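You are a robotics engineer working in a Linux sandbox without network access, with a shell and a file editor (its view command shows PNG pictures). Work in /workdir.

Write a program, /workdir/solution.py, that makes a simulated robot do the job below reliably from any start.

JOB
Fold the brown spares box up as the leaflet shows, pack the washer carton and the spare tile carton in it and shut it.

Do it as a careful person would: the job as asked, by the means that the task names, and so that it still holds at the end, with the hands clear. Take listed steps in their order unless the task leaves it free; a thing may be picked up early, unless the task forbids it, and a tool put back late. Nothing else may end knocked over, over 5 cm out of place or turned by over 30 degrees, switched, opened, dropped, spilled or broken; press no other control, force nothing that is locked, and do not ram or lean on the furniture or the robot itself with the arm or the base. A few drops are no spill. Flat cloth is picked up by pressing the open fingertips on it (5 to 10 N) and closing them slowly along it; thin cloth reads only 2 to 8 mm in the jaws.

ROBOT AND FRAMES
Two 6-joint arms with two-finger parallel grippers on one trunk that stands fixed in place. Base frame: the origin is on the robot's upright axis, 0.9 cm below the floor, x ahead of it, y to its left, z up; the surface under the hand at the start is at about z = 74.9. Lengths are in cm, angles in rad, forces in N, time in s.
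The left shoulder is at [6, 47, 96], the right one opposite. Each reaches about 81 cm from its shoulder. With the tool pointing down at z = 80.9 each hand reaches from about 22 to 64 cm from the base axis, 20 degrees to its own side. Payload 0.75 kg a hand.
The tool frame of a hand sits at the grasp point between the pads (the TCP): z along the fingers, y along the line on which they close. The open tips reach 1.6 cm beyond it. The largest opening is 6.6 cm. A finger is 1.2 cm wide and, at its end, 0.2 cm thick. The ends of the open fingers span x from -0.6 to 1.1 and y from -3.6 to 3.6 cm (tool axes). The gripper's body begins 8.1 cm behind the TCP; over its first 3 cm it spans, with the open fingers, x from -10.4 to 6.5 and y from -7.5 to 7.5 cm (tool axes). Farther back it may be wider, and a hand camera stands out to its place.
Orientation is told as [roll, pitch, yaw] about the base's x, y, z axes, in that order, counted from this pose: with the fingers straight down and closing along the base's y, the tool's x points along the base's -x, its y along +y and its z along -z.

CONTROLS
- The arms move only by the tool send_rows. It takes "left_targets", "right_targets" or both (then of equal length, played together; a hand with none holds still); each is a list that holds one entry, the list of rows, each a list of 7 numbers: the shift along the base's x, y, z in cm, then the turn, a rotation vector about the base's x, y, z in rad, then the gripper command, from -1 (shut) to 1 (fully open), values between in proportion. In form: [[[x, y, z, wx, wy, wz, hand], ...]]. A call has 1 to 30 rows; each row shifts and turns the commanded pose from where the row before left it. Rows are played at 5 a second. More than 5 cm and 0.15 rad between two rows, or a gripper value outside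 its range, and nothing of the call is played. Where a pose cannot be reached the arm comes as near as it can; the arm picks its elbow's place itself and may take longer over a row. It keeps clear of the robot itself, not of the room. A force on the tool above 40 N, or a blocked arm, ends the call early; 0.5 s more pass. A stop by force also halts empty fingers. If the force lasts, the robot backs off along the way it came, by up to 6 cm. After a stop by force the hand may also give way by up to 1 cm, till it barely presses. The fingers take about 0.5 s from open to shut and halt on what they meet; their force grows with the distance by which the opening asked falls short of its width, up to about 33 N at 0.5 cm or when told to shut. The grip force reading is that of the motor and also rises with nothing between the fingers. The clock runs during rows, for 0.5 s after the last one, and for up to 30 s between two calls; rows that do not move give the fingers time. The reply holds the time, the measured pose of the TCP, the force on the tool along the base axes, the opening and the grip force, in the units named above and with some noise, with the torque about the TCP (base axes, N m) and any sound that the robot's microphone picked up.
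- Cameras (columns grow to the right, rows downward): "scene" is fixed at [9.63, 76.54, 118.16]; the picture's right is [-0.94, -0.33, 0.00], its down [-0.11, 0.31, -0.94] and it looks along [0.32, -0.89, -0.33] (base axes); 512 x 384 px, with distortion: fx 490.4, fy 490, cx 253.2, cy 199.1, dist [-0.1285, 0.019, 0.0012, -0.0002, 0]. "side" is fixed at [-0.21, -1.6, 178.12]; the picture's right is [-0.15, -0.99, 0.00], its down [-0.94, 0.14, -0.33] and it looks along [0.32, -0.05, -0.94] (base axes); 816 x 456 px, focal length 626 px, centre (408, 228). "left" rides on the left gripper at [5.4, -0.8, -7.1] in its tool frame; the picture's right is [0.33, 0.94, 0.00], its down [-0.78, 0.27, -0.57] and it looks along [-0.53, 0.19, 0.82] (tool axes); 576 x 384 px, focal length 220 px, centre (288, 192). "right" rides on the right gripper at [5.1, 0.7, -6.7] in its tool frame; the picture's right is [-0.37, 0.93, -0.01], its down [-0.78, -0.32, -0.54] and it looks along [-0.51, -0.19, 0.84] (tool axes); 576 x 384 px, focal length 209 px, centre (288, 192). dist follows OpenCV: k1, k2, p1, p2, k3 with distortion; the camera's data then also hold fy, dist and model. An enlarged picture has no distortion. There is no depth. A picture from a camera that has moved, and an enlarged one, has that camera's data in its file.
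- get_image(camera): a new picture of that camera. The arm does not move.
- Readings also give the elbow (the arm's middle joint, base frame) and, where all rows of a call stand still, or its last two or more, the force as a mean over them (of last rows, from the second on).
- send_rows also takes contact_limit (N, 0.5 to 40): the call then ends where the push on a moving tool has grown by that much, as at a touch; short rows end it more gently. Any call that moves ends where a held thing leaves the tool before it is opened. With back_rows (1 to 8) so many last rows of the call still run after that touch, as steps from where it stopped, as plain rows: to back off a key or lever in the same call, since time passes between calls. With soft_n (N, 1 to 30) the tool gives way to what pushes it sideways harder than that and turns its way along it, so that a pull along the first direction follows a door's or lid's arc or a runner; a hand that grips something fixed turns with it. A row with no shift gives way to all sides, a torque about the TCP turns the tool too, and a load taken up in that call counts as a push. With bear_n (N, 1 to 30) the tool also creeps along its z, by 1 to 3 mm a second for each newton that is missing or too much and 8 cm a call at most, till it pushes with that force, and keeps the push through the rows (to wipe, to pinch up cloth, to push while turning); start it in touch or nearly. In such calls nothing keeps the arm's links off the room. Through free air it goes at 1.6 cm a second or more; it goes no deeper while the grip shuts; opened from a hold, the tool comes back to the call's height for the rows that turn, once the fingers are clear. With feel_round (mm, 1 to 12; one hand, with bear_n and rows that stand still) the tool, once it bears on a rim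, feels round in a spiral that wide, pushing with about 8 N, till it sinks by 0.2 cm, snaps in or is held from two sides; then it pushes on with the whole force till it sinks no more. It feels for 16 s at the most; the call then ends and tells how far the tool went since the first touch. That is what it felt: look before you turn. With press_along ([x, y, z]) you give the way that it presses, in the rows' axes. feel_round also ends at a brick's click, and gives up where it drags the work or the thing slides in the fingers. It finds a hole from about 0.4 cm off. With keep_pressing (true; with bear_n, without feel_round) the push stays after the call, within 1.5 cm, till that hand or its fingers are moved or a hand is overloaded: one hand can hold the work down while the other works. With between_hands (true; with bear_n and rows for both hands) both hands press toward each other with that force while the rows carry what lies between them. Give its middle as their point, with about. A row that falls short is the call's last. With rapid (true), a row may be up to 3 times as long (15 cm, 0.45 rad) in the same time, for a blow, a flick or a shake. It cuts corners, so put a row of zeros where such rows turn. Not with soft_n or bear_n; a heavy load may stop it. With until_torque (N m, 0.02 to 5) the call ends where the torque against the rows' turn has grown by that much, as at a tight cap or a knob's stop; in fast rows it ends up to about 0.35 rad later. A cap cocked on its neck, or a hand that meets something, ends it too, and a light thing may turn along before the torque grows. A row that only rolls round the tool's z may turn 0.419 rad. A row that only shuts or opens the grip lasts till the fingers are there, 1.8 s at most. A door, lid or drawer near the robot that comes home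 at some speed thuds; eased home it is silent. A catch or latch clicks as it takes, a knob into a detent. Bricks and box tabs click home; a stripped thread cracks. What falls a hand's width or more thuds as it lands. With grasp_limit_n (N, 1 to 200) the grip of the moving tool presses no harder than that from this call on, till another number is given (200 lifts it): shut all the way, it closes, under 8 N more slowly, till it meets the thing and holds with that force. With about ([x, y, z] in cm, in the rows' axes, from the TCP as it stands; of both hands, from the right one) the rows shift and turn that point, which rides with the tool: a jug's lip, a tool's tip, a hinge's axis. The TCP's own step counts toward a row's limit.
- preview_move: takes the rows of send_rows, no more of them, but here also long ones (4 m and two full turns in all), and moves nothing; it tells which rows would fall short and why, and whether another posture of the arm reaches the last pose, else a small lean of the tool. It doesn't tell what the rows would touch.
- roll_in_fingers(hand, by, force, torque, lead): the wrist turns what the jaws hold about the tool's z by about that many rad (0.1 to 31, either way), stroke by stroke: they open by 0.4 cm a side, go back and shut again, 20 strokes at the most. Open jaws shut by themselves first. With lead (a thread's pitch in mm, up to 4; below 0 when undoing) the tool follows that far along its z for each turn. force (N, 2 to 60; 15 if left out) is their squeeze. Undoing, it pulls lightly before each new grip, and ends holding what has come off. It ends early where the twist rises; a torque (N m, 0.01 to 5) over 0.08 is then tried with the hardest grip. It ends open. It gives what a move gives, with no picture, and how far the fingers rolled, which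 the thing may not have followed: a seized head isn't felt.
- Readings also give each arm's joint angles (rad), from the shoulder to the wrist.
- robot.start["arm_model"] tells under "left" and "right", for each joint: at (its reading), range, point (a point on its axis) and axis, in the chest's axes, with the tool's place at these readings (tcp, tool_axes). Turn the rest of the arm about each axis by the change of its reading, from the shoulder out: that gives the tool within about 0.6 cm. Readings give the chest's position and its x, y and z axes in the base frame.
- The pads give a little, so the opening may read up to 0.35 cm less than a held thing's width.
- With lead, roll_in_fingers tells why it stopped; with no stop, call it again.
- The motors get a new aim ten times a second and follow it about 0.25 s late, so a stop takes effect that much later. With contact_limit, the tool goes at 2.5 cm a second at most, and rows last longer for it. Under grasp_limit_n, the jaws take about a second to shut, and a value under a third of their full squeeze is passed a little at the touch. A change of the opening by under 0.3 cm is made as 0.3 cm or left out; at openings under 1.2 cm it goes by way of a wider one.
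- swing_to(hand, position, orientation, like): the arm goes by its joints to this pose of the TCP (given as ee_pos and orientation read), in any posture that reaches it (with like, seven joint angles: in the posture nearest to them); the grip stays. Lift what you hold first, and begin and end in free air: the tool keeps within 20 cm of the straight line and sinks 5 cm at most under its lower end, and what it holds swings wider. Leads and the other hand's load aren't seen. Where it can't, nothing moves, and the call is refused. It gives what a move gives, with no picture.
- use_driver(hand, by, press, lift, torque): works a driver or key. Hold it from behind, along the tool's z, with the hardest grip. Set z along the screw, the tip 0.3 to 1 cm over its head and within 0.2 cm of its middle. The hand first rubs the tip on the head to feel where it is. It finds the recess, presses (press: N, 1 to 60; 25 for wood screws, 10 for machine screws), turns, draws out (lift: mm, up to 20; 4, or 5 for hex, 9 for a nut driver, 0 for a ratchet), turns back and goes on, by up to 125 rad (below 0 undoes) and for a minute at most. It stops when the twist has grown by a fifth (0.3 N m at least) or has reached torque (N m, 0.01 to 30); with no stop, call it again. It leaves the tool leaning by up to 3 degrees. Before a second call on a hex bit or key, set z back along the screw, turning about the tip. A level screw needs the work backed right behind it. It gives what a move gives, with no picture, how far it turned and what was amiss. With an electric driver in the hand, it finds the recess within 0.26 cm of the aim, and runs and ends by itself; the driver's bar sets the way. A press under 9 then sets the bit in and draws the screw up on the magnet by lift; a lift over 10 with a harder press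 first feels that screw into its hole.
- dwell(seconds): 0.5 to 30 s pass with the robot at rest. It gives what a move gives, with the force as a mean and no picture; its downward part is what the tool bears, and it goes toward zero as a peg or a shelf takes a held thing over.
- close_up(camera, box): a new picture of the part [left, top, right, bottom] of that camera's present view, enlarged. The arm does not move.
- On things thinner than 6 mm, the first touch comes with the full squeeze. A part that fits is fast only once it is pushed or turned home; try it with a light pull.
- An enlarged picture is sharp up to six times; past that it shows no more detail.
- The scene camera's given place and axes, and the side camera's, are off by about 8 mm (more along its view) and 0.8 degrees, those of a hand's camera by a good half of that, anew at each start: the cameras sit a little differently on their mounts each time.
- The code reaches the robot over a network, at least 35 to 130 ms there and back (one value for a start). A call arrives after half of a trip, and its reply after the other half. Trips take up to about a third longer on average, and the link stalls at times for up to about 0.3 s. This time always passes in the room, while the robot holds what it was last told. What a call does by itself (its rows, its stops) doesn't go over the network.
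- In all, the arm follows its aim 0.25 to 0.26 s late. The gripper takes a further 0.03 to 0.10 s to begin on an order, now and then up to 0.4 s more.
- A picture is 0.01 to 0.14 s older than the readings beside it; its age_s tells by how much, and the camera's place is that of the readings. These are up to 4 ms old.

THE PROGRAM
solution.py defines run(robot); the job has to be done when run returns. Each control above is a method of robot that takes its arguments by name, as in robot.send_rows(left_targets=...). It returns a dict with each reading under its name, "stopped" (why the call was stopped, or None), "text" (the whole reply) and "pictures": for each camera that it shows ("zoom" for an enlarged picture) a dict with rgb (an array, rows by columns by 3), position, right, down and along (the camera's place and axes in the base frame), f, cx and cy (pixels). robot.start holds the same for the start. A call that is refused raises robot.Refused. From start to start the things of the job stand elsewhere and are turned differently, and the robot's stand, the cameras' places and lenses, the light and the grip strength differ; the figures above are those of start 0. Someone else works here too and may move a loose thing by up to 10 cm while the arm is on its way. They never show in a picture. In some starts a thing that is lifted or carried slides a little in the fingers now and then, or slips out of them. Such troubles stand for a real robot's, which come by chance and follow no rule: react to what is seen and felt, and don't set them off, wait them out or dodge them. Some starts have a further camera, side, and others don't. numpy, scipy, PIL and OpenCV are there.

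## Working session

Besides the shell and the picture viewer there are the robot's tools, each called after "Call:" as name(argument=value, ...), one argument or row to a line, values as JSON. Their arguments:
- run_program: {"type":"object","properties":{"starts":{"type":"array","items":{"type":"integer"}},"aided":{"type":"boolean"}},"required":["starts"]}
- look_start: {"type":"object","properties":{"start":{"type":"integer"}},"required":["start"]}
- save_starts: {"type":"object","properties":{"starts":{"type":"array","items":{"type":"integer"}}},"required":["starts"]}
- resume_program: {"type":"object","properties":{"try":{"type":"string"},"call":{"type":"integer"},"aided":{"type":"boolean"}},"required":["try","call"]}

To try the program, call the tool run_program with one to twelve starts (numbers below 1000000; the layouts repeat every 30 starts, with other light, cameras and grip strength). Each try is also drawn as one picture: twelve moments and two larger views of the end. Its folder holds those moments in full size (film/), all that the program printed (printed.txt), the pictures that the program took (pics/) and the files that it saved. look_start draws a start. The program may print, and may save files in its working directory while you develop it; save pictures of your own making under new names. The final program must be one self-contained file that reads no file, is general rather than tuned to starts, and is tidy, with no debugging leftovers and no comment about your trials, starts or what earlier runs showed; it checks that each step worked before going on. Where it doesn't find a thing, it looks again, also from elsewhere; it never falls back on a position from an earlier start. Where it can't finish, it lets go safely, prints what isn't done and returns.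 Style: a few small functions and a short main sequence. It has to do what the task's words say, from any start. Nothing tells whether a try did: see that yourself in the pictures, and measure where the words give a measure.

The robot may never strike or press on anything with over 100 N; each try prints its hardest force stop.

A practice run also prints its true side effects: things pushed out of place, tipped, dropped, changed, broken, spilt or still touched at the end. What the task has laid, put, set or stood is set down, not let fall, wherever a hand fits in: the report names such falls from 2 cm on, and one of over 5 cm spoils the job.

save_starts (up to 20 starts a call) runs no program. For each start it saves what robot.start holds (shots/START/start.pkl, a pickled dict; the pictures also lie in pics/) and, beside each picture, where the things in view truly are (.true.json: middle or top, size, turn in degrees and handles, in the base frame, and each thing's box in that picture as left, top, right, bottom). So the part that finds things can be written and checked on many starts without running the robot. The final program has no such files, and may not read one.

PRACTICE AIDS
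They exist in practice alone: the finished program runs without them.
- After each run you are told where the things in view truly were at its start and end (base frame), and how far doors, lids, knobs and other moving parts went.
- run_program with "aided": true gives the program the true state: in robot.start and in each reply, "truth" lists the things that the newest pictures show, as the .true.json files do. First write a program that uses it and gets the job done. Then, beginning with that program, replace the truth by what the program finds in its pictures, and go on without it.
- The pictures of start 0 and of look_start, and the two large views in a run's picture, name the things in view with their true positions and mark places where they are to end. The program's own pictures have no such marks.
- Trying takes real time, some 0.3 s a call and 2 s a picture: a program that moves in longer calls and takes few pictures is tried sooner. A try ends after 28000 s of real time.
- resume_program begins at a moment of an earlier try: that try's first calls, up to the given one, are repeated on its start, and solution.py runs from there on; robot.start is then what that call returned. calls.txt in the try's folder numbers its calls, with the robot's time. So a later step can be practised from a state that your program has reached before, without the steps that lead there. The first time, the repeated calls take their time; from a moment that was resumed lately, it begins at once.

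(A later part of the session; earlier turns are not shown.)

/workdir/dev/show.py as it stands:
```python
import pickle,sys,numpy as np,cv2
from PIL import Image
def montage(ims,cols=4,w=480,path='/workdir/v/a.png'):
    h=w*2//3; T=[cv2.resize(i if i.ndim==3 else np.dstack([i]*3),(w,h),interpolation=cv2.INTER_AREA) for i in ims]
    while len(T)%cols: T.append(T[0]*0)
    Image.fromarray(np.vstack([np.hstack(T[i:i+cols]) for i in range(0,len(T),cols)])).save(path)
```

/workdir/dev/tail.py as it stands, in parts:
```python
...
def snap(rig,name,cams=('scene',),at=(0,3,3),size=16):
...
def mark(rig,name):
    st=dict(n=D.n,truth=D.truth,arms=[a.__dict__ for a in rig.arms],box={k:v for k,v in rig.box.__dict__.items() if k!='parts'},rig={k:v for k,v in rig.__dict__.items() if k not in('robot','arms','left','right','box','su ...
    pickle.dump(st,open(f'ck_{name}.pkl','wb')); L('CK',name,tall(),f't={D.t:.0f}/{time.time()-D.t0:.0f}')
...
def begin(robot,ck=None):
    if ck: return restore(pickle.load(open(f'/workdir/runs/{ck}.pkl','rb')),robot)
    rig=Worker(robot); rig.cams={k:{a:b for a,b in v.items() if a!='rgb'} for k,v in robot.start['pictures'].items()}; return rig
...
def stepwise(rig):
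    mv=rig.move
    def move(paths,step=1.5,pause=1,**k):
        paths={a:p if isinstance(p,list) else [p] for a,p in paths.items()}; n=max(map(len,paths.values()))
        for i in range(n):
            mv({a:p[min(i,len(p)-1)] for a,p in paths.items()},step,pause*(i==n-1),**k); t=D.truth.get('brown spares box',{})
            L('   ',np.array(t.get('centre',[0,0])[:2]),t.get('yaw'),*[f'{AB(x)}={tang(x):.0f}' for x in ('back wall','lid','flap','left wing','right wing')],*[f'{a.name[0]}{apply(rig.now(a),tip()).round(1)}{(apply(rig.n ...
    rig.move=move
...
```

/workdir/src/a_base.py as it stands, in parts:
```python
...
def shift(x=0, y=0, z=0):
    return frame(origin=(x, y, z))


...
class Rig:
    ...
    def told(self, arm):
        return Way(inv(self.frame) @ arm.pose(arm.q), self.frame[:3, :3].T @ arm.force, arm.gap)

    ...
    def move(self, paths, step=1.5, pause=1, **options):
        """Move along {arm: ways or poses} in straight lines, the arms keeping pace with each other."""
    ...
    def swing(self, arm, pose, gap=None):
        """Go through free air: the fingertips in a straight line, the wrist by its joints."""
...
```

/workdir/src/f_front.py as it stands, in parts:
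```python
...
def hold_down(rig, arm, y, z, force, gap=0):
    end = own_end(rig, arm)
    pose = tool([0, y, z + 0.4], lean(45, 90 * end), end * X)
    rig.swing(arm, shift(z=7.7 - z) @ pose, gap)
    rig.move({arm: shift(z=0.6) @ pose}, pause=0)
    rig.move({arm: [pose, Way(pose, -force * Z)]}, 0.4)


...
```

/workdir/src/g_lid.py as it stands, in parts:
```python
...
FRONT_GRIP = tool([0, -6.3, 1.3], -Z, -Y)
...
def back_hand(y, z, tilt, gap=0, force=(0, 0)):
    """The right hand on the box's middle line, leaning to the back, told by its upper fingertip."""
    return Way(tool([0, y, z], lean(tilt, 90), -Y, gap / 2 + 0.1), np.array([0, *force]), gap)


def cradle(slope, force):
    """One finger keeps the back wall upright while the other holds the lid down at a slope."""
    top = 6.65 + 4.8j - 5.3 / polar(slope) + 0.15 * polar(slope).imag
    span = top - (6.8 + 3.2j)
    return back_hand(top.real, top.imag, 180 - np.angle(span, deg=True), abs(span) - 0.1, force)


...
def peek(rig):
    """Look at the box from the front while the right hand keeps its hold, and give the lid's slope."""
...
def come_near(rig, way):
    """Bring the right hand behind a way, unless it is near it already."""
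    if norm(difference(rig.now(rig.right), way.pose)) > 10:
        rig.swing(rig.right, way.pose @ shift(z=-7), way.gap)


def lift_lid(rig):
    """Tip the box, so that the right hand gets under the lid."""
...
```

```bash
cd /workdir && cat src/f_front.py src/g_lid.py src/z_main.py
```

```text
# ---------------------------------------------------------------- the ears and the front wall

LOCKED = {"front wall": 89.4, "wall top": 82, "inner wall": 97, "left side": 89, "right side": 89,
          "left front ear": 90, "right front ear": 90}


def own_end(rig, arm):
    """1 for the arm at the lid's end of the box, -1 for the one at the front."""
    return 1 if arm is rig.right else -1


def hold_down(rig, arm, y, z, force, gap=0):
    end = own_end(rig, arm)
    pose = tool([0, y, z + 0.4], lean(45, 90 * end), end * X)
    rig.swing(arm, shift(z=7.7 - z) @ pose, gap)
    rig.move({arm: shift(z=0.6) @ pose}, pause=0)
    rig.move({arm: [pose, Way(pose, -force * Z)]}, 0.4)


def fold_ear(rig, arm, name, top):
    """Sweep an ear round with one finger, past square, since it springs back."""
    end, side = own_end(rig, arm), np.sign(PANELS[name].hinge[0])

    def finger(angle, off=0, force=0):
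        along, behind = (turn(Z, side * end * a)[:3, :3] @ (end * Y) for a in (angle, angle - 90))
        tilt = 0.3 * behind * [side * behind[0] < 0, 1, 0] + 0.05 * end * Y
        at = [7.8 * side, 6.33 * end, 1 + 0.6 * abs(behind[1])] + (4.1 - 0.25 * end) * along
        return Way(tool(at + (off + 0.15 + abs(behind) @ [0.1, 0.55, 0]) * behind, -Z - tilt, end * X, 1.6 * side * end),
                   -force * behind)

    angle = rig.box.folds[name]
    rig.box.expect(name, 84)
    rig.swing(arm, shift(z=5) @ finger(angle, 1.6).pose, 3)
    rig.move({arm: finger(angle, 1.6)})
    rig.move({arm: [finger(a, 0, a / 60) for a in np.linspace(angle, top, 12)]}, 0.7)
    rig.wait(10)
    rig.move({arm: [finger(120), finger(100), finger(85), shift(z=5) @ finger(85).pose]}, 0.8)


def fold_ears(rig):
    for arm, pair in ((rig.right, " back ear"), (rig.left, " front ear")):
        for attempt in tries(5, "the ears do not stay in"):
            sides = [side for side in ("right", "left") if rig.box.folds[side + pair] < 70]
            if not sides:
                break
            slide(rig)
            rig.frame, holder = rig.box.pose, rig.other(arm)
            rig.retire(arm)
            hold_down(rig, holder, 0.5 + 9.5 * own_end(rig, holder), CARD, 16)
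            for side in sides:
                rig.box.expect(side + " side", rig.box.folds[side + " side"], 7)
                fold_ear(rig, arm, side + pair, 136 + 3 * attempt)
            rig.retire(arm)
            rig.let_go(holder, 0)
            rig.look(arm)


def front_hand(y, z, tilt, gap=0, force=(0, 0)):
    """The left hand on the box's middle line, leaning to the front, told by its upper fingertip."""
    return Way(tool([0, y, z], lean(tilt, 270), -Y, -gap / 2), np.array([0, *force]), gap)


def raise_front(rig):
    """The right hand tips the box by a side, so that the left one gets under the front wall, and then holds it."""
    left, right = rig.arms
    grip = tool([7.65, 0.5, 1.6], lean(35, 90), X)
    tipped = [turn(-X, angle, 6.65 * Y) @ grip for angle in (9, 18)]
    rig.swing(left, front_hand(-18, 7, 42).pose, 0)
    rig.swing(right, shift(0.5, 0, 5) @ grip, 4)
    rig.move({right: [shift(0.5) @ grip, grip]})
    rig.grasp(right, "right side", 18)
    rig.move({right: tipped})
    rig.move({left: [front_hand(-17.5, 2, 42), front_hand(-13.5, 1.2, 42)]})
    rig.move({right: [tipped[0], grip, Way(grip, -14 * Z)]}, 0.5)
    rig.move({left: [front_hand(-10, 2.5, 42, 0, (1, 1)), front_hand(-7, 3.5, 42, 0, (3, 0))]}, 0.6)


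def roll_front(rig):
    """Roll the inner wall over the ears, squeeze it against the front wall and push it down."""
    left = rig.left
    rig.move({left: front_hand(-6.8, 8.3, 40, 4.8, (2, 0))}, 0.6)
    rig.move({left: [front_hand(-4.4, 7.7, 35, 4.8, (3, -1)), front_hand(-2.9, 6, 30, 4.8, (2, -3)),
                     front_hand(-2.6, 4.85, 22, 4.6, (1, -4))]}, 0.5)
    rig.move({left: [front_hand(-2.9, 3.1, 10, 4, (0, -3)), front_hand(-2.9, 1.5, 0, 4, (0, -2)),
                     front_hand(-2.9, 0.45, 0, 4, (-1, -1))]}, 0.4)
    rig.move({left: [front_hand(-5.2, 0.45, 0, 1.6), front_hand(-5.8, 0.45, 0, 1)]}, 0.3)
    rig.jaws(left, 0)
    rig.move({left: Way(rig.now(left), -15 * Z)}, pause=3)
    rig.let_go(left, 4)


def lock_front(rig):
    """Press on the wall's top till the tabs click into their slots."""
    top = tool([0, -6.15, 4.85], lean(10, 270), -X)
    rig.swing(rig.left, shift(z=3) @ top, 3)
    rig.move({rig.left: shift(z=0.45) @ top})
    for force in (6, 12, 18, 26):
        rig.move({rig.left: Way(top, -force * Z)}, pause=3)
    rig.move({rig.left: shift(z=4) @ top})


def fold_front(rig):
    for _ in tries(4, "the front wall does not lock"):
        slide(rig)
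        rig.frame, rig.heard = rig.box.pose, ""
        for name in ("front wall", "wall top", "inner wall"):
            rig.box.expect(name, 50)
        raise_front(rig)
        roll_front(rig)
        lock_front(rig)
        rig.retire(rig.left)
        rig.let_go(rig.right, 3)
        locked = rig.heard.count("click") > 1
        for name in LOCKED if locked else ():
            rig.box.expect(name, LOCKED[name], 1)
        rig.look(rig.left)
        if locked:
            return


# ---------------------------------------------------------------- the back wall, the wings and the flap

WINGS = {"right wing": 9.7, "left wing": -9.7}
FRONT_GRIP = tool([0, -6.3, 1.3], -Z, -Y)


def tipped(angle):
    return shift(z=angle / 50) @ turn(X, angle, -6.8 * Y)


def tip_box(rig, angle):
    """The left hand takes the box by its front wall, moves it clear for the lid's work and tips it."""
    rig.swing(rig.left, shift(z=6) @ FRONT_GRIP, 4)
    rig.move({rig.left: FRONT_GRIP})
    rig.grasp(rig.left, "front wall")
    rig.frame = rig.box.pose = rig.bench() @ shift(y=3) @ WORKPLACE
    rig.move({rig.left: [shift(z=0.2) @ FRONT_GRIP, tipped(angle / 2) @ FRONT_GRIP, tipped(angle) @ FRONT_GRIP]})


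def lid_grip(y, back, name="lid", angle=0):
    """The right hand astride the lid, a wing or the flap from the far end, with the back wall at an angle."""
    return folded({"back wall": back, name: angle})[name] @ tool([WINGS.get(name, 0), y, CARD / 2], -Y, Z)


def raise_back(rig):
    """Fold the back wall up by the lid, and let it sink to where it stands by itself."""
    left, right = rig.arms
    back = rig.box.folds["back wall"]
    tilt = max(0, 26 - back)
    rig.retire(right)
    tip_box(rig, tilt)
    box = rig.now(left) @ inv(FRONT_GRIP)
    rig.swing(right, box @ lid_grip(30, back - 3), OPEN)
    rig.move({right: box @ lid_grip(20.5, back - 3)})
    rig.grasp(right, "lid")
    rig.box.expect("back wall", 40)
    shares = np.linspace(0.1, 1, 10)
    tilts = tilt * np.maximum(0, 1 - 2 * shares)
    rig.move({left: [Way(tipped(tilt - 3 * share) @ FRONT_GRIP, -8 * Z * (tilt == 0)) for tilt, share in zip(tilts, shares)],
              right: [tipped(tilt) @ lid_grip(20.5, back + share * (88 - back)) for tilt, share in zip(tilts, shares)]})
    rig.move({right: [lid_grip(20.5, angle) for angle in (72, 56, 42)]})


def start_wing(rig, name):
    right = rig.right
    rig.jaws(right, OPEN)
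    rig.move({right: lid_grip(19.3, 42, name)}, 2)
    rig.grasp(right, name)
    rig.move({right: [lid_grip(19.3, 42, name, angle) for angle in (20, 40, 60, 80, 80, 80, 40)]})
    rig.box.expect(name, 37, 2)
    rig.jaws(right, 5.5)
    rig.move({right: [lid_grip(19.3, 42, name, 10), lid_grip(20, 42)]}, 2)


def fold_flap(rig):
    """Bend the flap square while the lid goes down to the bench, so that the hand stays upright."""
    right = rig.right
    rig.jaws(right, 1.5)
    rig.move({right: lid_grip(24.7, 42)})
    rig.grasp(right, "flap")
    rig.move({right: [Way(lid_grip(24.7, 50 - angle / 2, "flap", angle), 2 * Y) for angle in range(20, 101, 20)]}, 0.7)
    rig.wait(6)
    rig.box.expect("flap", 56, 3)
    rig.box.expect("back wall", 7, 4)
    rig.let_go(right, 5)


def fold_lid(rig):
    if rig.box.folds["flap"] < 20:
        raise_back(rig)
        for name in WINGS:
            if rig.box.folds[name] < 20:
                start_wing(rig, name)
        fold_flap(rig)
        rig.let_go(rig.left, 3)
        rig.look(rig.right, 11 * Y)
    for name in WINGS:
        for attempt in tries(5, f"the {name} does not stay in"):
            if rig.box.folds[name] > 90 - attempt / 2:
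                break
            pinch_fold(rig, rig.right, name, 3.65, 164 + 3 * attempt, 36)
            rig.box.expect("back wall", 5, 4)
            rig.look(rig.right, 11 * Y)


# ---------------------------------------------------------------- packing

def stow(rig, arm, grip, place, side):
    """Carry the held carton over the front wall and set it down in one half of the box."""
    box = inv(rig.frame) @ rig.box.pose
    paths = [[shift(z=2.8) @ place @ grip] + [box @ shift(3.1 * side, y, z) @ turn(Z, yaw) @ grip
                                               for y, z in ((-13, 6), (0.4, 6), (0.4, 2), (0.4, CARD))] for yaw in (90, -90)]
    path = min(paths, key=lambda path: norm(difference(path[0], path[1])[3:]) - 4 * follows(rig, arm, path))
    if apart(place, box @ shift(y=-22)) > 8:
        rig.move({arm: shift(z=6) @ place @ grip})
    rig.move({arm: path[1:-1]}, 2)
    if arm.opening > 1:
        rig.move({arm: path[-1]}, 0.6)
    rig.let_go(arm, arm.opening + 0.8)


def pack(rig):
    for _ in tries(8, "the cartons could not be packed"):
        places = find_cartons(rig)
        if not rig.box.study(rig.surveys[rig.left]):
            rig.find_box()
        corners = {name: apply(inv(rig.box.pose) @ place, CARTON)[:, :2] for name, place in places.items()}
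        loose = [name for name in CARTONS if (abs(corners[name] - [0, 0.5]) > [6.7, 5.7]).any()]
        if not loose:
            return
        held = pick(rig, loose, places)
        if held:
            stow(rig, *held, 1 if any(corners[name][:, 0].mean() < 0 for name in CARTONS if name not in loose) else -1)


# ---------------------------------------------------------------- shutting

def back_hand(y, z, tilt, gap=0, force=(0, 0)):
    """The right hand on the box's middle line, leaning to the back, told by its upper fingertip."""
    return Way(tool([0, y, z], lean(tilt, 90), -Y, gap / 2 + 0.1), np.array([0, *force]), gap)


def cradle(slope, force):
    """One finger keeps the back wall upright while the other holds the lid down at a slope."""
    top = 6.65 + 4.8j - 5.3 / polar(slope) + 0.15 * polar(slope).imag
    span = top - (6.8 + 3.2j)
    return back_hand(top.real, top.imag, 180 - np.angle(span, deg=True), abs(span) - 0.1, force)


def flap_finger(slope, angle, force=(0, 0), off=0):
    """The left hand's upper finger on the outside of the flap."""
    _, y, z = apply(folded({"back wall": 90, "lid": 90 - slope, "flap": angle})["flap"], [0, 26.4, -off])
    return front_hand(y - 0.1, z - 0.17, 58, 2.75, force)


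def peek(rig):
    """Look at the box from the front while the right hand keeps its hold, and give the lid's slope."""
    for back in tries(3, "the box is not to be seen from the front"):
        rig.swing(rig.left, shift(5) @ front_hand(-13 - 2 * back, 10 + 2 * back, 50).pose, OPEN)
        if rig.box.study([rig.view(rig.left)]):
            rig.frame = rig.box.pose
            return 180 - rig.box.folds["back wall"] - rig.box.folds["lid"]


def come_near(rig, way):
    """Bring the right hand behind a way, unless it is near it already."""
    if norm(difference(rig.now(rig.right), way.pose)) > 10:
        rig.swing(rig.right, way.pose @ shift(z=-7), way.gap)


def lift_lid(rig):
    """Tip the box, so that the right hand gets under the lid."""
    left, right = rig.arms
    rig.retire(right)
    tip_box(rig, 14)
    rig.box.expect("back wall", 40)
    rig.swing(right, back_hand(28, 11, 42).pose, 0)
    rig.move({right: [back_hand(25, 6, 42), back_hand(19.5, 4.8, 42)]})
    rig.move({left: FRONT_GRIP, right: back_hand(15.5, 4.8, 48)}, 0.5)
    rig.let_go(left, 3)


def lower_lid(rig):
    """The left hand holds the box while the right one brings the lid over and its wings in."""
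    left, right = rig.arms
    ways = [back_hand(9, 8.3, 52, 3, (-1, 0.3)), back_hand(4.9, 8.25, 52, 6.5, (-1.8, -0.9)),
            cradle(43, (-3, -1)), cradle(28, (-2, -2)), cradle(28, (0, -3))]
    come_near(rig, ways[0])
    peek(rig)
    hold_down(rig, left, -5.95, 4.85, 12, 3.5)
    hold = rig.told(left)
    rig.move({left: [hold._replace(force=hold.force + push * Y) for push in (1, 2, 3, 2, 0)], right: ways}, 0.6)
    rig.box.expect("back wall", 90.5, 0.5)
    rig.box.expect("lid", 58)
    rig.move({left: [shift(0, y, z) @ rig.now(left) for y, z in ((0, 0), (-1, 1.5), (-7, 2.5))]}, 0.7)
    if peek(rig) > 38:
        raise Failed("the lid has not come down")


def tuck_flap(rig):
    """Push the flap in over the front wall, the lower finger meeting the wall as a gauge, and lower the lid."""
    left, right = rig.arms
    told = 20
    for _ in range(4):
        rig.move({right: cradle(told, (0, -1.5))}, 0.3)
        rig.box.expect("lid", 68)
        slope = peek(rig)
        if abs(slope - 21.5) < 1.3:
            break
        told += np.clip(21.5 - slope, -4, 4)
    angle, held = rig.box.folds["flap"], rig.told(right)
    rig.swing(left, flap_finger(slope, angle, off=1.5).pose, 2.75)
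    rig.move({left: flap_finger(slope, angle)}, 0.5)
    for angle, push in ((70, 1), (86, 2), (94, 2.5), (102, 3)):
        rig.move({left: flap_finger(slope, angle, (push, -0.7)), right: held._replace(force=held.force - push * Y)}, 0.3)
    rig.move({left: front_hand(-5.35, 5.85, 58, 2.75, (6, 0)), right: held._replace(force=held.force - 6 * Y)}, 0.3)
    for z, slope in ((5.45, 16), (5.15, 13), (4.85, 10)):
        rig.move({left: front_hand(-5.35, z, 58, 2.75, (5, -1)), right: cradle(slope, (-5, -2))}, 0.3)
    rig.move({left: front_hand(-5.35, 5.05, 58, 2.75), right: cradle(8, (0, -2))}, 0.3)
    rig.move({left: front_hand(-7.5, 6.6, 58, 2.75)})
    rig.box.expect("back wall", 88.5, 1)
    rig.box.expect("lid", 83, 2)
    rig.box.expect("flap", 90)
    peek(rig)


def press_lid(rig, slope):
    way = cradle(slope, (0, -6))
    come_near(rig, way)
    rig.move({rig.right: way}, 0.3, pause=3)
    rig.let_go(rig.right, way.gap)
    rig.box.expect("back wall", 87.5, 1)
    rig.box.expect("lid", 92)


def shut(rig):
    if rig.box.folds["back wall"] + rig.box.folds["lid"] < 105:
        lift_lid(rig)
    if rig.box.folds["back wall"] + rig.box.folds["lid"] < 168:
        lower_lid(rig)
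        for _ in tries(4, "the flap does not go in"):
            tuck_flap(rig)
            if rig.box.folds["flap"] > 80:
                break
    for attempt in tries(3, "the lid does not stay shut"):
        press_lid(rig, -3 * attempt)
        if peek(rig) < 2.5:
            break
    rig.retire(*rig.arms)


# ---------------------------------------------------------------- the job

STEPS = [("finding the box", get_bearings), ("making room", clear_workplace), ("folding the sides up", fold_sides),
         ("folding the ears in", fold_ears), ("locking the front wall", fold_front),
         ("folding the back wall, wings and flap", fold_lid), ("packing the cartons", pack), ("shutting the lid", shut)]


def carry_out(rig, step):
    """Do a step; when it goes wrong, let go, look and start it again. Gives what went wrong last, or None."""
    for attempt in range(4):
        try:
            if attempt and step is not get_bearings:
                rig.look(rig.right)
            return step(rig)
        except (Failed, rig.robot.Refused) as error:
            trouble = str(error)
            rig.release()
    return trouble


def run(robot):
    rig = Worker(robot)
    for done, (_, step) in enumerate(STEPS):
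        trouble = carry_out(rig, step)
        if trouble:
            print(f"Not done: {'; '.join(name for name, _ in STEPS[done:])} ({trouble}).")
            return
    print("The box is folded, packed and shut.")
```

```bash
cd /workdir && cat dev/tail.py dev/g1.py dev/mk.sh dev/l.sh dev/s.sh; ls; ls runs 2>/dev/null | tail -12
```

```text
# ---- development aids
import sys,pickle,time,functools,traceback
from PIL import Image
np.set_printoptions(precision=2,suppress=True,linewidth=200)
TN=lambda n:'brown spares box '+{'flap':'lid flap','left wing':'left lid wing','right wing':'right lid wing'}.get(n,n)
AB=lambda n:''.join(w[0] for w in n.split()).upper()
class D: n=0; truth={}; t=0; t0=time.time(); log=None; k=0; r=None; o=[]; shown={}; verbose=False; watch=None
def L(*a):
    if D.log is None: D.log=open('log.txt','w')
    if D.o: print('    bear',*D.o,file=D.log); D.o=[]
    print(D.n,*a,file=D.log,flush=True)
_call=Rig.call
def call(s,c,**k):
    r=_call(s,c,**k); D.n+=1; D.t=r.get('time',D.t)
    if 'time' in r: D.r=r
    D.last=r
    if r.get('truth'): D.truth={t['name']:t for t in r['truth']}
    for key in r:
        if 'reach' in key or key=='heard' or key=='stopped' and r[key]: L('  !!',key,str(r[key])[:110])
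    return r
Rig.call=call
def tang(n): return D.truth.get(TN(n),{}).get('now',np.nan)
def tall(): return ' '.join(f'{AB(n)}={tang(n):.0f}' for n in PANELS if abs(tang(n))>.5)
def draw(box,v):
    a=v.rgb.astype(np.uint8).copy(); seen=inv(v.camera())@box.pose
    for c in box.shape():
        p=apply(seen,c)
        if p[:,2].min()>1: cv2.polylines(a,[np.int32(v.pixels(p)*16)],True,(0,255,255),1,cv2.LINE_AA,4)
    return a
def snap(rig,name,cams=('scene',),at=(0,3,3),size=16):
    ims=[]
    for cam in cams:
        if cam in('left','right'): im=rig.call('get_image',camera=cam)['pictures'][cam]['rgb']
        else:
            c=rig.cams[cam]; d=apply(rig.box.pose,at)-c['position']; z=d@c['along']; u=c['cx']+c['f']*(d@c['right'])/z; v=c['cy']+c['f']*(d@c['down'])/z; w=size*c['f']/z
            im=rig.call('close_up',camera=cam,box=[u-w,v-w*.75,u+w,v+w*.75])['pictures']['zoom']['rgb']
            if cam=='side': im=im[:,104:712]
        ims.append(cv2.resize(im,(512,384),interpolation=cv2.INTER_AREA))
    Image.fromarray(np.hstack(ims)).save(f'snap_{D.n:04d}_{name}.png')
_fit=Box.fit
def fit(s,views,reach):
    f=_fit(s,views,reach); D.fit=f
    if not sound(f): L('  unsound',views[0].arm.name,len(views),f.good,f.bad,round(f.strain))
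    return f
Box.fit=fit
_study=Box.study
def look(b,views,*a,**k):
    P=b.pose; v=_study(b,views,*a,**k); arm=views[0].arm; f=D.fit; d=difference(inv(P)@b.pose,np.eye(4))
    L(f'  look {arm.name[0]} ({b.pose[0,3]:.1f},{b.pose[1,3]:.1f},{heading(b.pose[:,0]):.0f}) moved {d[0]:.1f},{d[1]:.1f},{np.degrees(d[5]):.0f} fit {f.good}/{f.bad}/{f.strain:.0f}',' '.join(f'{AB(n)}={a:.0f}/{tang(n):.0f}' for n,a in b.folds.items() if abs(a-D.shown.get(n,(0,0))[0])>2.5 or abs(tang(n)-D.shown.get(n,(0,0))[1])>2.5 if not D.shown.update({n:(a,tang(n))})))
    return v
Box.study=look
def traced(f):
    @functools.wraps(f)
    def g(*a,**k):
        L(f.__name__,*[x.name if isinstance(x,Arm) else round(x,1) if isinstance(x,float) else x for x in a if isinstance(x,(str,int,float,Arm))],f't={D.t:.0f}/{time.time()-D.t0:.0f}')
        D.watch=([x for x in a if isinstance(x,str) and x in PANELS]+[None])[0]
        return f(*a,**k)
    return g
for _n in 'pick set_aside prise pinch_fold route fold_ear raise_front roll_front lock_front raise_back start_wing fold_flap stow lift_lid lower_lid tuck_flap press_lid'.split():
    if _n in globals(): globals()[_n]=traced(globals()[_n])
_jaws=Rig.jaws
def jaws(s,arm,gap,limit=200):
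    _jaws(s,arm,gap,limit)
    if limit<200 or gap==0: L('  jaws',arm.name[0],gap,limit,'->',arm.opening,D.r[arm.name+'_gripper_force'],s.frame[:3,:3].T@D.r[arm.name+'_ft_force'],apply(s.now(arm),tip())-apply(s.told(arm).pose,tip()))
Rig.jaws=jaws
_bear=Rig.bear
def bear(s,arm,ways,force,step=1.5,**k):
    for w in ways:
        _bear(s,arm,[w],force,step,**k); e=apply(s.now(arm),tip())-apply(s.told(arm).pose,tip())
        if D.verbose: D.o.append(f'{-arm.force[2]:.0f}/{arm.felt[2]:.0f}/{e[0]:.1f}/{arm.opening:.1f}/{D.r[arm.name+"_gripper_force"]:.0f}'+(f'/{tang(D.watch):.0f}' if D.watch else ''))
Rig.bear=bear
def mark(rig,name):
    st=dict(n=D.n,truth=D.truth,arms=[a.__dict__ for a in rig.arms],box={k:v for k,v in rig.box.__dict__.items() if k!='parts'},rig={k:v for k,v in rig.__dict__.items() if k not in('robot','arms','left','right','box','surveys','move')})
    pickle.dump(st,open(f'ck_{name}.pkl','wb')); L('CK',name,tall(),f't={D.t:.0f}/{time.time()-D.t0:.0f}')
def restore(st,robot=None):
    rig=Worker.__new__(Worker); rig.__dict__.update(st['rig']); rig.robot=robot; rig.arms=rig.left,rig.right=Arm.__new__(Arm),Arm.__new__(Arm)
    for a,d in zip(rig.arms,st['arms']): a.__dict__.update(d)
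    rig.box=Box(rig.arms); rig.box.__dict__.update(st['box']); rig.surveys={a:[] for a in rig.arms}; D.n=st['n']; D.truth=st['truth']; return rig
def begin(robot,ck=None):
    if ck: return restore(pickle.load(open(f'/workdir/runs/{ck}.pkl','rb')),robot)
    rig=Worker(robot); rig.cams={k:{a:b for a,b in v.items() if a!='rgb'} for k,v in robot.start['pictures'].items()}; return rig
_view=Worker.view
def view(s,arm):
    v=_view(s,arm)
    st=dict(n=D.n,truth=D.truth,arms=[a.__dict__ for a in s.arms],box={k:x for k,x in s.box.__dict__.items() if k!='parts'},rig={'frame':s.frame},hand=arm.name,f=v.focus,png=cv2.imencode('.png',D.last['pictures'][arm.name]['rgb'])[1])
    with open('views.pkl','ab') as f: pickle.dump(st,f)
    return v
Worker.view=view
def run(robot):
    try: go(robot)
    except Exception as e: L(' < '.join(f'{x.name}:{x.lineno}' for x in traceback.extract_tb(e.__traceback__)[::-1]),repr(e)[:200]); print('FAILED')
    L('END',tall(),f't={D.t:.0f}/{time.time()-D.t0:.0f}')
def stepwise(rig):
    mv=rig.move
    def move(paths,step=1.5,pause=1,**k):
        paths={a:p if isinstance(p,list) else [p] for a,p in paths.items()}; n=max(map(len,paths.values()))
        for i in range(n):
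            mv({a:p[min(i,len(p)-1)] for a,p in paths.items()},step,pause*(i==n-1),**k); t=D.truth.get('brown spares box',{})
            L('   ',np.array(t.get('centre',[0,0])[:2]),t.get('yaw'),*[f'{AB(x)}={tang(x):.0f}' for x in ('back wall','lid','flap','left wing','right wing')],*[f'{a.name[0]}{apply(rig.now(a),tip()).round(1)}{(apply(rig.now(a),tip())-apply(rig.told(a).pose,tip())).round(1)}{(rig.frame[:3,:3].T@a.felt).round()}' for a in paths])
    rig.move=move
_release=Worker.release
def release(s):
    e=sys.exc_info()[1]; L('TROUBLE',' < '.join(x.name for x in traceback.extract_tb(e.__traceback__)[::-1] if len(x.name)>1),str(e)[:90],tall()); _release(s)
Worker.release=release
def steps(rig,first=0,last=8):
    for _,step in STEPS[first:last]:
        t=carry_out(rig,step); mark(rig,step.__name__)
        if t: return L('GAVE UP',t)
def go(robot): steps(begin(robot))
#!/bin/bash
cd /workdir; cat src/*.py dev/tail.py dev/$1.py > solution.py; python3 -m py_compile solution.py
#!/bin/bash
cd /workdir; d=$(ls -d runs/${1}* | tail -1); echo $d; cut -c1-${3:-900} $d/log.txt | tail -${2:-60}
#!/bin/bash
cd /workdir; for d in runs/$1_*; do echo "== $d $(grep -oE '^[0-9]+ (pick|prise|pinch_fold|route|fold_ear|raise_front|raise_back|stow|lower_lid|tuck_flap|press_lid)' $d/log.txt | cut -d' ' -f2 | sort | uniq -c | awk '{printf "%s:%s ",$2,$1}')"; grep -E 'TROUBLE|GAVE|Error|END' $d/log.txt | cut -c1-${2:-230}; done
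__pycache__
dev
pics
runs
shots
solution.py
src
start0
v
066_start0
067_start26
068_start26
069_start26
070_start26
071_start26
072_start30
072_start33
072_start35
072_start39
072_start45
072_start52
```

```bash
cd /workdir && cat src/d_cartons.py src/e_sides.py; cat dev/off3.py dev/v.py
```

```text
# ---------------------------------------------------------------- cartons

CARTONS = {"washer carton": "green", "spare tile carton": "white"}


def apart(a, b):
    return norm(a[:2, 3] - b[:2, 3])


def spot_carton(rig, views, name):
    evidence = mosaic(views, CARTONS[name], rig.box.pose[2, 3] + 2) * (MAP[..., 0] < 64)
    score, pose = match(evidence, [CARTON], 1.2)[0]
    return pose if score > 0.4 else None


def find_cartons(rig):
    """Where the cartons lie, in the bench's frame."""
    places = dict.fromkeys(CARTONS)
    for arm in (rig.left, rig.right, rig.left):
        views = rig.survey(arm)
        places = {name: spot_carton(rig, views, name) if place is None else place for name, place in places.items()}
        if all(place is not None for place in places.values()):
            return places
    raise Failed("a carton is not to be seen")


def carton_grip(rig, name, places):
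    """(cost, arm, tool pose in the carton's frame) of the most upright grip that keeps off the other carton."""
    place, other, grips = places[name], next(places[other] for other in places if other != name), []
    for arm, along, across, off in product(rig.arms, (0, 15, -15, 30, -30), (0, 12, -12), (0, 1.5, -1.5)):
        grip = shift(off, 0, 0.6 + abs(along) / 100 + abs(across) / 35) @ turn(Y, along) @ turn(X, across) @ tool(ZERO, -Z, Y)
        room = min((abs(apply(inv(other) @ place @ grip, tip(y))) - CARTON[0])[:2].max() for y in (3.4, -3.4))
        grips.append((abs(along) + 3 * abs(across) + 8 * abs(off) + 70 * (arm is rig.right) + 80 * max(0, 1.2 - room), arm, grip))
    for cost, arm, grip in sorted(grips, key=lambda entry: entry[0]):
        flip = rig.either_way(arm, [place @ grip, shift(z=3) @ place @ grip, place @ grip @ shift(z=-8)])
        if flip is not None:
            return cost, arm, grip @ flip
    raise Failed("a carton is out of reach")


def pick(rig, names, places):
    """Lift the handiest of some cartons. Gives the arm, the grip and where the carton lay, or None if it is not held."""
    (_, arm, grip), name = min(((carton_grip(rig, name, places), name) for name in names), key=lambda entry: entry[0][0])
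    place = places[name]
    rig.retire(rig.other(arm))
    rig.swing(arm, place @ grip @ shift(z=-8), OPEN)
    seen = spot_carton(rig, [rig.view(arm)], name)
    if seen is None or apart(seen, place) > 2 or abs(seen[:3, 0] @ place[:3, 0]) < 0.95:
        return None
    place = seen if seen[:3, 0] @ place[:3, 0] > 0 else seen @ turn(Z, 180)
    rig.move({arm: [shift(z=3) @ place @ grip, place @ grip]}, 1)
    rig.jaws(arm, 0, 6)
    rig.move({arm: shift(z=2.8) @ place @ grip}, 1)
    if arm.opening > 1:
        return arm, grip, place
    rig.let_go(arm, OPEN)
    return None


def set_aside(rig, arm, grip, place):
    """Put the held carton down: the left hand to the left of the workplace, the right one within the left's reach."""
    card, green = (cv2.blur(mosaic(rig.surveys[rig.left], layer, rig.box.pose[2, 3]), (5, 5)) for layer in ("card", "green"))
    free = (card < -0.5) & (green < 0) | (norm(MAP - place[:3, 3], axis=2) < 5) | (card > 0.6) & (arm is rig.right)
    room = cv2.distanceTransform(np.uint8(free), cv2.DIST_L2, 5) * CELL
    wish = [35, 28, 0] if arm is rig.left else [34, 0, 0]
    cost = norm(MAP - wish, axis=2) + 10 * np.maximum(0, 5.5 - room) + 30 * np.maximum(0, wish[1] - 4 - MAP[..., 1])
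    spot = MAP.reshape(-1, 3)[cost.argmin()]
    goal = shift(*spot) @ turn(Z, heading(place[:, 0]) + heading(spot - arm.points[0]) - heading(place[:3, 3] - arm.points[0]))
    rig.move({arm: shift(z=2.8) @ goal @ grip}, 2)
    if arm.opening > 1:
        rig.move({arm: goal @ grip}, 0.7)
    rig.let_go(arm, OPEN)


def clear_workplace(rig):
    for _ in tries(10, "the cartons could not be set aside"):
        places = find_cartons(rig)
        in_way = [name for name, place in places.items() if place[1, 3] < 22 or place[0, 3] > 48]
        if not in_way:
            return
        held = pick(rig, in_way, places)
        if held:
            set_aside(rig, *held)

# ---------------------------------------------------------------- the sides

def crease(name):
    """A frame on the bench under the middle of a crease, with X toward the flat panel."""
    panel = PANELS[name]
    return shift(*panel.corners[[0, -1], :2].mean(0)) @ turn(Z, heading(panel.axis) + 90)


def straddle(x, tilt, gap, z=CARD):
    """The tool across a crease, with its inner fingertip at x and its wrist leaning inward."""
    return tool([x - 0.2, 0, z], lean(tilt, 180), X, -gap / 2 - 0.2)


def take_up(rig, arm, name, poses):
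    """Set the frame to a place on a crease where the arm reaches the poses, and give the hand's turn for them."""
    for along in (0, 2, -2, 4, -4):
        rig.frame = rig.box.pose @ crease(name) @ shift(y=along)
        flip = rig.either_way(arm, poses + [shift(z=6) @ poses[0]])
        if flip is not None:
            return flip
    raise Failed(f"the {name} is out of reach")


def prise(rig, arm, name, slant):
    """Start a side that lies nearly flat: pin the floor with one finger, bite the edge with the other and tip the hand."""
    angle = rig.box.folds[name]
    flat, edge = angle < 5, (4.5 - 0.15j) * polar(angle)
    x, top = edge.real + (0.4 if flat else 0.7) - OPEN, 30 if flat else 36
    flip = take_up(rig, arm, name, [straddle(x, 0, OPEN), straddle(x, top, OPEN)])
    rig.box.expect(name, angle + 15)
    start = straddle(x, -slant if flat else -1, OPEN) @ flip
    rig.swing(arm, shift(z=6) @ start, OPEN)
    rig.move({arm: shift(z=0.6 + edge.imag) @ start})
    rig.move({arm: start}, 0.3)
    rig.bear(arm, [Way(start)] * 4, 27)
    rig.jaws(arm, 4.8, 10 if flat else 5)
    if arm.opening > 5.3:
        inner = apply(flip, tip(-arm.opening / 2 - 0.15))
        pivot = apply(rig.now(arm), inner)
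        start = shift(*pivot - apply(start, inner)) @ start
        rig.bear(arm, [Way(turn(-Y, tilt, pivot) @ start) for tilt in range(3, top + 1, 3)], 24)
        rig.wait(6)
    rig.move({arm: Way(rig.told(arm).pose, -8 * Z, arm.opening + 0.4)})
    rig.move({arm: shift(z=0.4) @ rig.told(arm).pose})
    rig.move({arm: Way(shift(z=6) @ rig.told(arm).pose, gap=OPEN)})


def pinch_fold(rig, arm, name, length, top, lean_most):
    """Fold a started panel over to top degrees, one finger pinning the card while the other sweeps it in."""
    x = max(((length - 0.15j) * polar(rig.box.folds[name])).real + 0.55 - OPEN, -length - 0.8)
    flip = take_up(rig, arm, name, [straddle(x, 0, OPEN), straddle(x, lean_most, OPEN)])

    def hand(tilt, gap, squeeze=0):
        return Way(straddle(x, tilt, gap + squeeze) @ flip, gap=gap)

    start = hand(0, OPEN)
    rig.box.expect(name, 75)
    rig.swing(arm, shift(z=6) @ start.pose, OPEN)
    rig.move({arm: shift(z=0.6) @ start.pose}, pause=0)
    rig.move({arm: start}, 0.4)
    rig.bear(arm, [start] * 3, 23)
    for count in range(1, lean_most // 3 + 3):
        tilt = min(3 * count, lean_most)
        upright = 0.15 - x * polar(tilt).real
        rig.bear(arm, [hand(tilt, max(arm.opening - 0.55, upright - 0.2), 0.3)], 23, 0.25, grasp_limit_n=5 + count / 3)
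    spans = (-x * polar(tilt).imag - 0.15j) * polar(np.arange(90 + tilt, top, 5)) - x - 0.15j
    over = [hand(np.angle(span, deg=True), abs(span)) for span in spans if arm.opening < upright + 0.8]
    rig.bear(arm, over, 23, 0.25, grasp_limit_n=20)
    rig.wait(6)
    end = hand(0.8 * tilt, min(OPEN, max(2.5 - x, arm.opening + 1)))
    rig.bear(arm, over[::-2] + [end], 20, 0.7, grasp_limit_n=200)
    rig.move({arm: [end, Way(shift(z=6) @ start.pose, gap=OPEN)]}, 0.7)


def raise_side(rig, arm, name):
    slants, top = cycle((2.2, 1.4, 3, 0.6, 3.8)), 148
    for _ in tries(16, f"the {name} does not stay up"):
        rig.look(arm)
        angle = rig.box.folds[name]
        if angle > (78 if top < 165 else 68):
            return
        if angle < 25:
            prise(rig, arm, name, next(slants))
        else:
            pinch_fold(rig, arm, name, 4.5, top, 36)
            top += 6 * (angle > 55)


def route(rig):
    """Poses that lead the blank to the workplace over as little as may be of what is not bare bench."""
    start, random = rig.box.pose, np.random.default_rng(0)
    ends = np.array([[*pose[:2, 3], heading(pose[:, 0])] for pose in (start, WORKPLACE)])
    ends[1, 2] = ends[0, 2] + wrap(ends[1, 2] - ends[0, 2])
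    paths = np.linspace(*ends, 25)[None]
    if norm((ends[1] - ends[0]) / [6, 6, 20]) > 1:
        waves = np.sin(np.outer(np.linspace(0, np.pi, 25), [1, 2])) / [1, 2]
        detours = random.normal(size=(1000, 2, 3))
        paths = paths + waves @ (detours * [4, 4, 0.15 * abs(ends[1, 2] - ends[0, 2])])
        blocked = ramp(mosaic(rig.survey(rig.right) + rig.surveys[rig.left], "card", start[2, 3]), -0.6, -0.1) * np.where(MAP[..., 0] > 29, 1, 0.1)
        for corners in rig.box.shape():
            cv2.fillPoly(blocked, [np.int32(cell(apply(start, 1.1 * corners)))], 0)
        blocked = cv2.GaussianBlur(blocked + 2 * (MAP[..., 0] < TRUNK + 1), (0, 0), 1 / CELL)
        rim = np.vstack([np.linspace(corners, np.roll(corners, 1, 0), 3)[1:].reshape(-1, 3) for corners in rig.box.shape()])
        swept = paths[..., :2] @ [[1], [1j]] + polar(paths[..., 2:]) * (rim[:, :2] @ [1, 1j])
        cost = sample(blocked, cell(np.stack([swept.real, swept.imag], -1)).reshape(1000, -1, 2)).sum(1)
        paths = paths[np.argsort(cost + 0.5 * (detours ** 2).sum((1, 2)) + np.maximum(0, 33 - paths[..., 0]).sum(1))]
    return [shift(x, y) @ turn(Z, yaw) for x, y, yaw in paths[0]]


def follows(rig, arm, poses):
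    """How many of the poses an arm can go through in one sweep."""
    q = arm.posture(rig.frame @ poses[0])
    for count, pose in enumerate(poses):
        if not rig.reaches(arm, pose):
            return count
        q, reached = arm.solve(rig.frame @ pose, q)
        if not reached:
            return count
    return len(poses)


def slide(rig):
    """Take the box by a side, which is raised for that if need be, and slide it to the workplace."""
    for _ in tries(8, "the box could not be brought between the hands"):
        if apart(rig.box.pose, WORKPLACE) < 1.3 and rig.box.pose[:3, 0] @ WORKPLACE[:3, 0] > np.cos(0.07):
            return
        path, holds = route(rig), []
        rig.frame = rig.bench()
        for (arm, name), jaws in product(product(rig.arms[::-1], ("right side", "left side")), (X, -X)):
            grip = crease(name) @ tool(1.5 * Z, -Z, jaws)
            count = follows(rig, arm, [pose @ grip for pose in path])
            holds.append((count * (1 + (rig.box.folds[name] > 68)), count, arm, name, grip))
        _, count, arm, name, grip = max(holds, key=lambda hold: hold[0])
        if count < 2:
            raise Failed("the box is out of reach")
        if rig.box.folds[name] < 68:
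            raise_side(rig, arm, name)
            continue
        rig.retire(rig.other(arm))
        rig.swing(arm, shift(z=6) @ path[0] @ grip, 4)
        rig.move({arm: path[0] @ grip})
        rig.grasp(arm, name, 15)
        rig.move({arm: [shift(z=0.3) @ pose @ grip for pose in path[:count]] + [path[count - 1] @ grip]}, 0.8)
        rig.let_go(arm, 4)
        rig.box.pose = rig.bench() @ path[count - 1]
        rig.box.expect(name, rig.box.folds[name], 5)
        rig.look(arm)


def fold_sides(rig):
    slide(rig)
    rig.calibrate(rig.left)
    for arm in rig.arms:
        if rig.box.folds[arm.name + " side"] < 74:
            raise_side(rig, arm, arm.name + " side")
import glob,json,os
for f in sorted(glob.glob('/workdir/src/[a-y]*.py'))+['/workdir/dev/tail.py','/workdir/dev/show.py']: exec(compile(open(f).read(),f,'exec'))
L=lambda *a:None
def load(run):
    d=glob.glob(f'/workdir/runs/{run}')[0]; out=[]
    with open(d+'/views.pkl','rb') as f:
        while f.peek(1): out.append(pickle.load(f))
    return out
def mkview(rig,st):
    a=getattr(rig,st['hand']); d=[x for x in st['arms'] if x['name']==a.name][0]; a.joints,a.opening=d['joints'],d['opening']
    return View(a,dict(f=st['f'],cx=288,cy=192,rgb=cv2.imdecode(st['png'],1)))
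exec(open('/workdir/dev/off3.py').read())
S=load(sys.argv[1]); T=[]; lo,hi=map(int,sys.argv[2:4])
for st in [s for s in S if lo<=s['n']<=hi]:
    rig=restore(st); v=mkview(rig,st); b=rig.box
    for n in PANELS:
        if tang(n)==tang(n): b.folds[n]=tang(n)
    a=draw(b,v) if len(sys.argv)<5 else v.rgb.astype(np.uint8); cv2.putText(a,str(st['n']),(4,24),0,.8,(255,255,0),2); T.append(a)
montage(T[:12],3 if len(T)<7 else 4,480 if len(T)<7 else 384)
```

```bash
cd /workdir && for s in 52 39; do echo == $s; grep -A22 'CK pack' runs/072_start$s/log.txt | cut -c1-220; done; grep 'CK pack' runs/072*/log.txt | cut -c1-220
```

```text
== 52
679 CK pack FW=89 WT=83 IW=96 BW=9 RS=89 LS=89 RFE=90 LFE=90 RBE=84 LBE=82 t=1744/1454
679 lift_lid t=1744/1454
680   !! left hand out of reach, approached as far as the arm can row 19 (row 19: the arm would meet the robot's body; short by 1.8 cm and 0.017 rad)
681   !! left hand out of reach, approached as far as the arm can row 2 (row 2: the arm would meet the robot's body; short by 0.9 cm and 0.0 rad)
682   !! left hand out of reach, approached as far as the arm can row 1 (row 1: the arm would meet the robot's body; short by 2.1 cm and 0.017 rad)
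683   jaws l 0 200 -> 0.0 22.4 [2.8 2.4 4.4] [8.15 2.19 8.79]
683 TROUBLE grasp < tip_box < lift_lid < shut < carry_out the front wall is not in the hand WT=83 BW=9 L=-2 F=58 RS=89 RFE=90 RBE=84 RW=92
701   look r (34.5,3.4,178) moved 0.0,-0.0,0 fit 325/1/1 
701 lift_lid t=1809/1491
708   jaws l 0 200 -> 0.82 33.1 [-0.58 -0.62  1.7 ] [ 0.14 -0.29  0.19]
717 lower_lid t=1857/1533
721   look l (36.0,4.2,-180) moved -0.5,-0.2,0 fit 132/7/0 BW=43/40 L=0/3 LBE=83/84
728   unsound left 1 52 87 2
728   unsound left 1 41 93 3
728   unsound left 1 41 95 0
728   look l (37.0,-0.2,-172) moved -1.0,4.4,8 fit 41/95/0 BW=90/60 L=4/10
730   unsound left 1 43 75 0
730   look l (37.0,-0.2,-172) moved 0.0,-0.0,0 fit 43/75/0 
732   unsound left 1 43 65 0
732   look l (37.0,-0.2,-172) moved 0.0,-0.0,0 fit 43/65/0 
732 TROUBLE tries < peek < lower_lid < shut < carry_out the box is not to be seen from the front FW=89 WT=83 IW=96 BW=60 L=10 F=58 RFE=90 LFE=90 RBE=87 LBE=87 RW=92 LW=94
746   unsound right 3 75 320 2
746   unsound right 3 67 332 2
== 39
670 CK pack FW=89 WT=81 IW=98 BW=6 RS=89 LS=89 RFE=90 LFE=90 RBE=86 LBE=82 LW=95 t=1742/1429
670 lift_lid t=1742/1429
671   !! left hand out of reach, approached as far as the arm can row 21 (row 21: the arm would meet the robot's body; short by 1.7 cm and 0.017 rad)
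672   !! left hand out of reach, approached as far as the arm can row 2 (row 2: the arm would meet the robot's body; short by 0.9 cm and 0.0 rad)
673   !! left hand out of reach, approached as far as the arm can row 1 (row 1: the arm would meet the robot's body; short by 2.0 cm and 0.017 rad)
674   jaws l 0 200 -> 0.0 16.1 [3.8 2.6 8.4] [4.49 0.66 7.99]
674 TROUBLE grasp < tip_box < lift_lid < shut < carry_out the front wall is not in the hand WT=81 IW=98 BW=6 F=57 RS=89 RFE=90 RBE=86 RW=92 LW=95
691   look r (35.3,4.0,-179) moved 0.1,0.1,0 fit 233/3/1 
691 lift_lid t=1805/1464
700   jaws l 0 200 -> 0.85 19.8 [ 0.08 -1.6   3.1 ] [ 0.24 -0.03 -0.14]
708 lower_lid t=1853/1507
711   look l (35.9,3.9,-180) moved -0.4,0.1,0 fit 90/17/2 BW=41/39 L=0/4
718   unsound left 1 58 73 2
718   unsound left 1 52 58 0
718   unsound left 1 46 57 0
718   look l (36.0,2.3,-172) moved -0.1,1.6,7 fit 46/57/0 BW=90/58 L=10/16 LBE=82/87
720   unsound left 1 53 69 0
720   look l (36.0,2.3,-172) moved 0.0,0.0,0 fit 53/69/0 
722   unsound left 1 61 74 0
722   look l (36.0,2.3,-172) moved 0.0,0.0,0 fit 61/74/0 
722 TROUBLE tries < peek < lower_lid < shut < carry_out the box is not to be seen from the front FW=89 WT=84 IW=95 BW=58 L=16 F=57 RFE=90 LFE=90 RBE=87 LBE=87 RW=92 LW=95
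737   unsound right 3 51 260 2
737   unsound right 3 108 193 1
runs/072_start30/log.txt:662 CK pack FW=89 WT=82 IW=97 BW=8 F=57 RS=89 LS=89 RFE=90 LFE=90 RBE=86 LBE=83 LW=92 t=1708/1411
runs/072_start33/log.txt:672 CK pack FW=89 WT=83 IW=96 BW=7 RS=89 LS=89 RFE=90 LFE=90 RBE=87 LBE=82 t=1746/1446
runs/072_start35/log.txt:740 CK pack FW=89 WT=83 IW=96 BW=6 RS=89 LS=89 RFE=90 LFE=90 RBE=85 LBE=81 t=1963/1539
runs/072_start39/log.txt:670 CK pack FW=89 WT=81 IW=98 BW=6 RS=89 LS=89 RFE=90 LFE=90 RBE=86 LBE=82 LW=95 t=1742/1429
runs/072_start45/log.txt:751 CK pack FW=89 WT=82 IW=97 BW=7 RS=89 LS=89 RFE=90 LFE=90 RBE=89 LBE=83 LW=94 t=1878/1535
runs/072_start52/log.txt:679 CK pack FW=89 WT=83 IW=96 BW=9 RS=89 LS=89 RFE=90 LFE=90 RBE=84 LBE=82 t=1744/1454
```

```bash
cd /workdir && ls runs/072_start52 runs/072_start52/film; sed -n '716,730p' runs/072_start52/calls.txt | cut -c1-300; python3 dev/v.py 072_start52 720 732 
```

```text
runs/072_start52:
calls.txt
ck_clear_workplace.pkl
ck_fold_ears.pkl
ck_fold_front.pkl
ck_fold_lid.pkl
ck_fold_sides.pkl
ck_get_bearings.pkl
ck_pack.pkl
ck_shut.pkl
film
film.png
log.txt
pics
printed.txt
solution.py
views.pkl

runs/072_start52/film:
00_0s.png
01_62s.png
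02_123s.png
03_185s.png
04_312s.png
05_493s.png
06_771s.png
07_1009s.png
08_1250s.png
09_1476s.png
10_1823s.png
11_2145s.png
716 1855.6 s send_rows
717 1857.4 s send_rows
718 1864.1 s send_rows
719 1869.1 s send_rows
720 1870.5 s send_rows
721 1870.6 s get_image
722 1876.6 s send_rows
723 1877.6 s send_rows
724 1879.4 s send_rows
725 1885.3 s send_rows
726 1889.1 s send_rows
727 1894.1 s send_rows
728 1894.2 s get_image
729 1896.7 s send_rows
730 1896.8 s get_image
```

View /workdir/v/a.png

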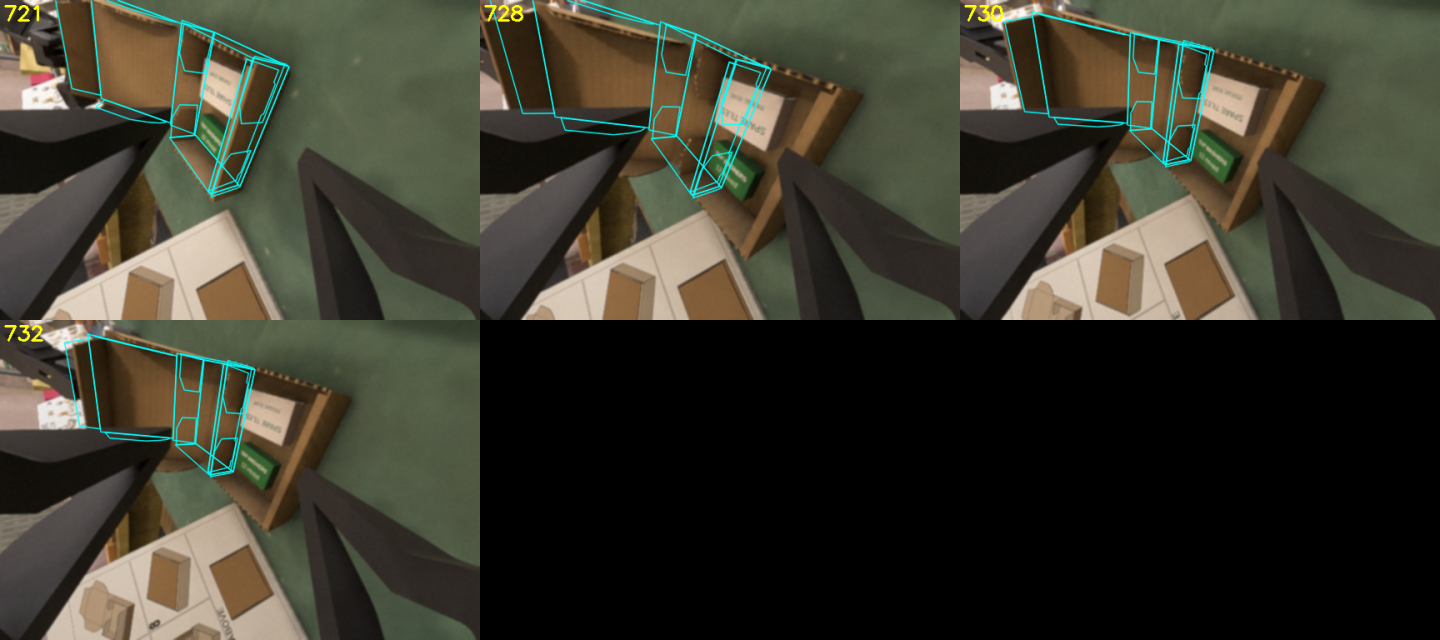

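```bash
cd /workdir && python3 - <<'E'
p='src/g_lid.py'; s=open(p).read()
s=s.replace('''    rig.swing(rig.left, shift(z=6) @ FRONT_GRIP, 4)
''','''    rig.frame = rig.box.pose
    rig.swing(rig.left, shift(z=6) @ FRONT_GRIP, 4)
''')
open(p,'w').write(s)
E
cat > dev/g2.py <<'E'
def go(robot):
    rig=begin(robot,'072_start52/ck_pack'); left,right=rig.arms
    lift_lid(rig); mark(rig,'lifted')
    ways = [back_hand(9, 8.3, 52, 3, (-1, 0.3)), back_hand(4.9, 8.25, 52, 6.5, (-1.8, -0.9)),
            cradle(43, (-3, -1)), cradle(28, (-2, -2)), cradle(28, (0, -3))]
    come_near(rig, ways[0])
    peek(rig)
    stepwise(rig)
    hold_down(rig, left, -5.95, 4.85, 12, 3.5)
    snap(rig,'hold',('scene','left'),(0,-6,4),7)
    hold = rig.told(left)
    rig.move({left: [hold._replace(force=hold.force + push * Y) for push in (1, 2, 3, 2, 0)], right: ways}, 0.6)
    snap(rig,'after',('scene','left'),(0,-6,4),7)
E
dev/mk.sh g2
```

```text
(no output)
```

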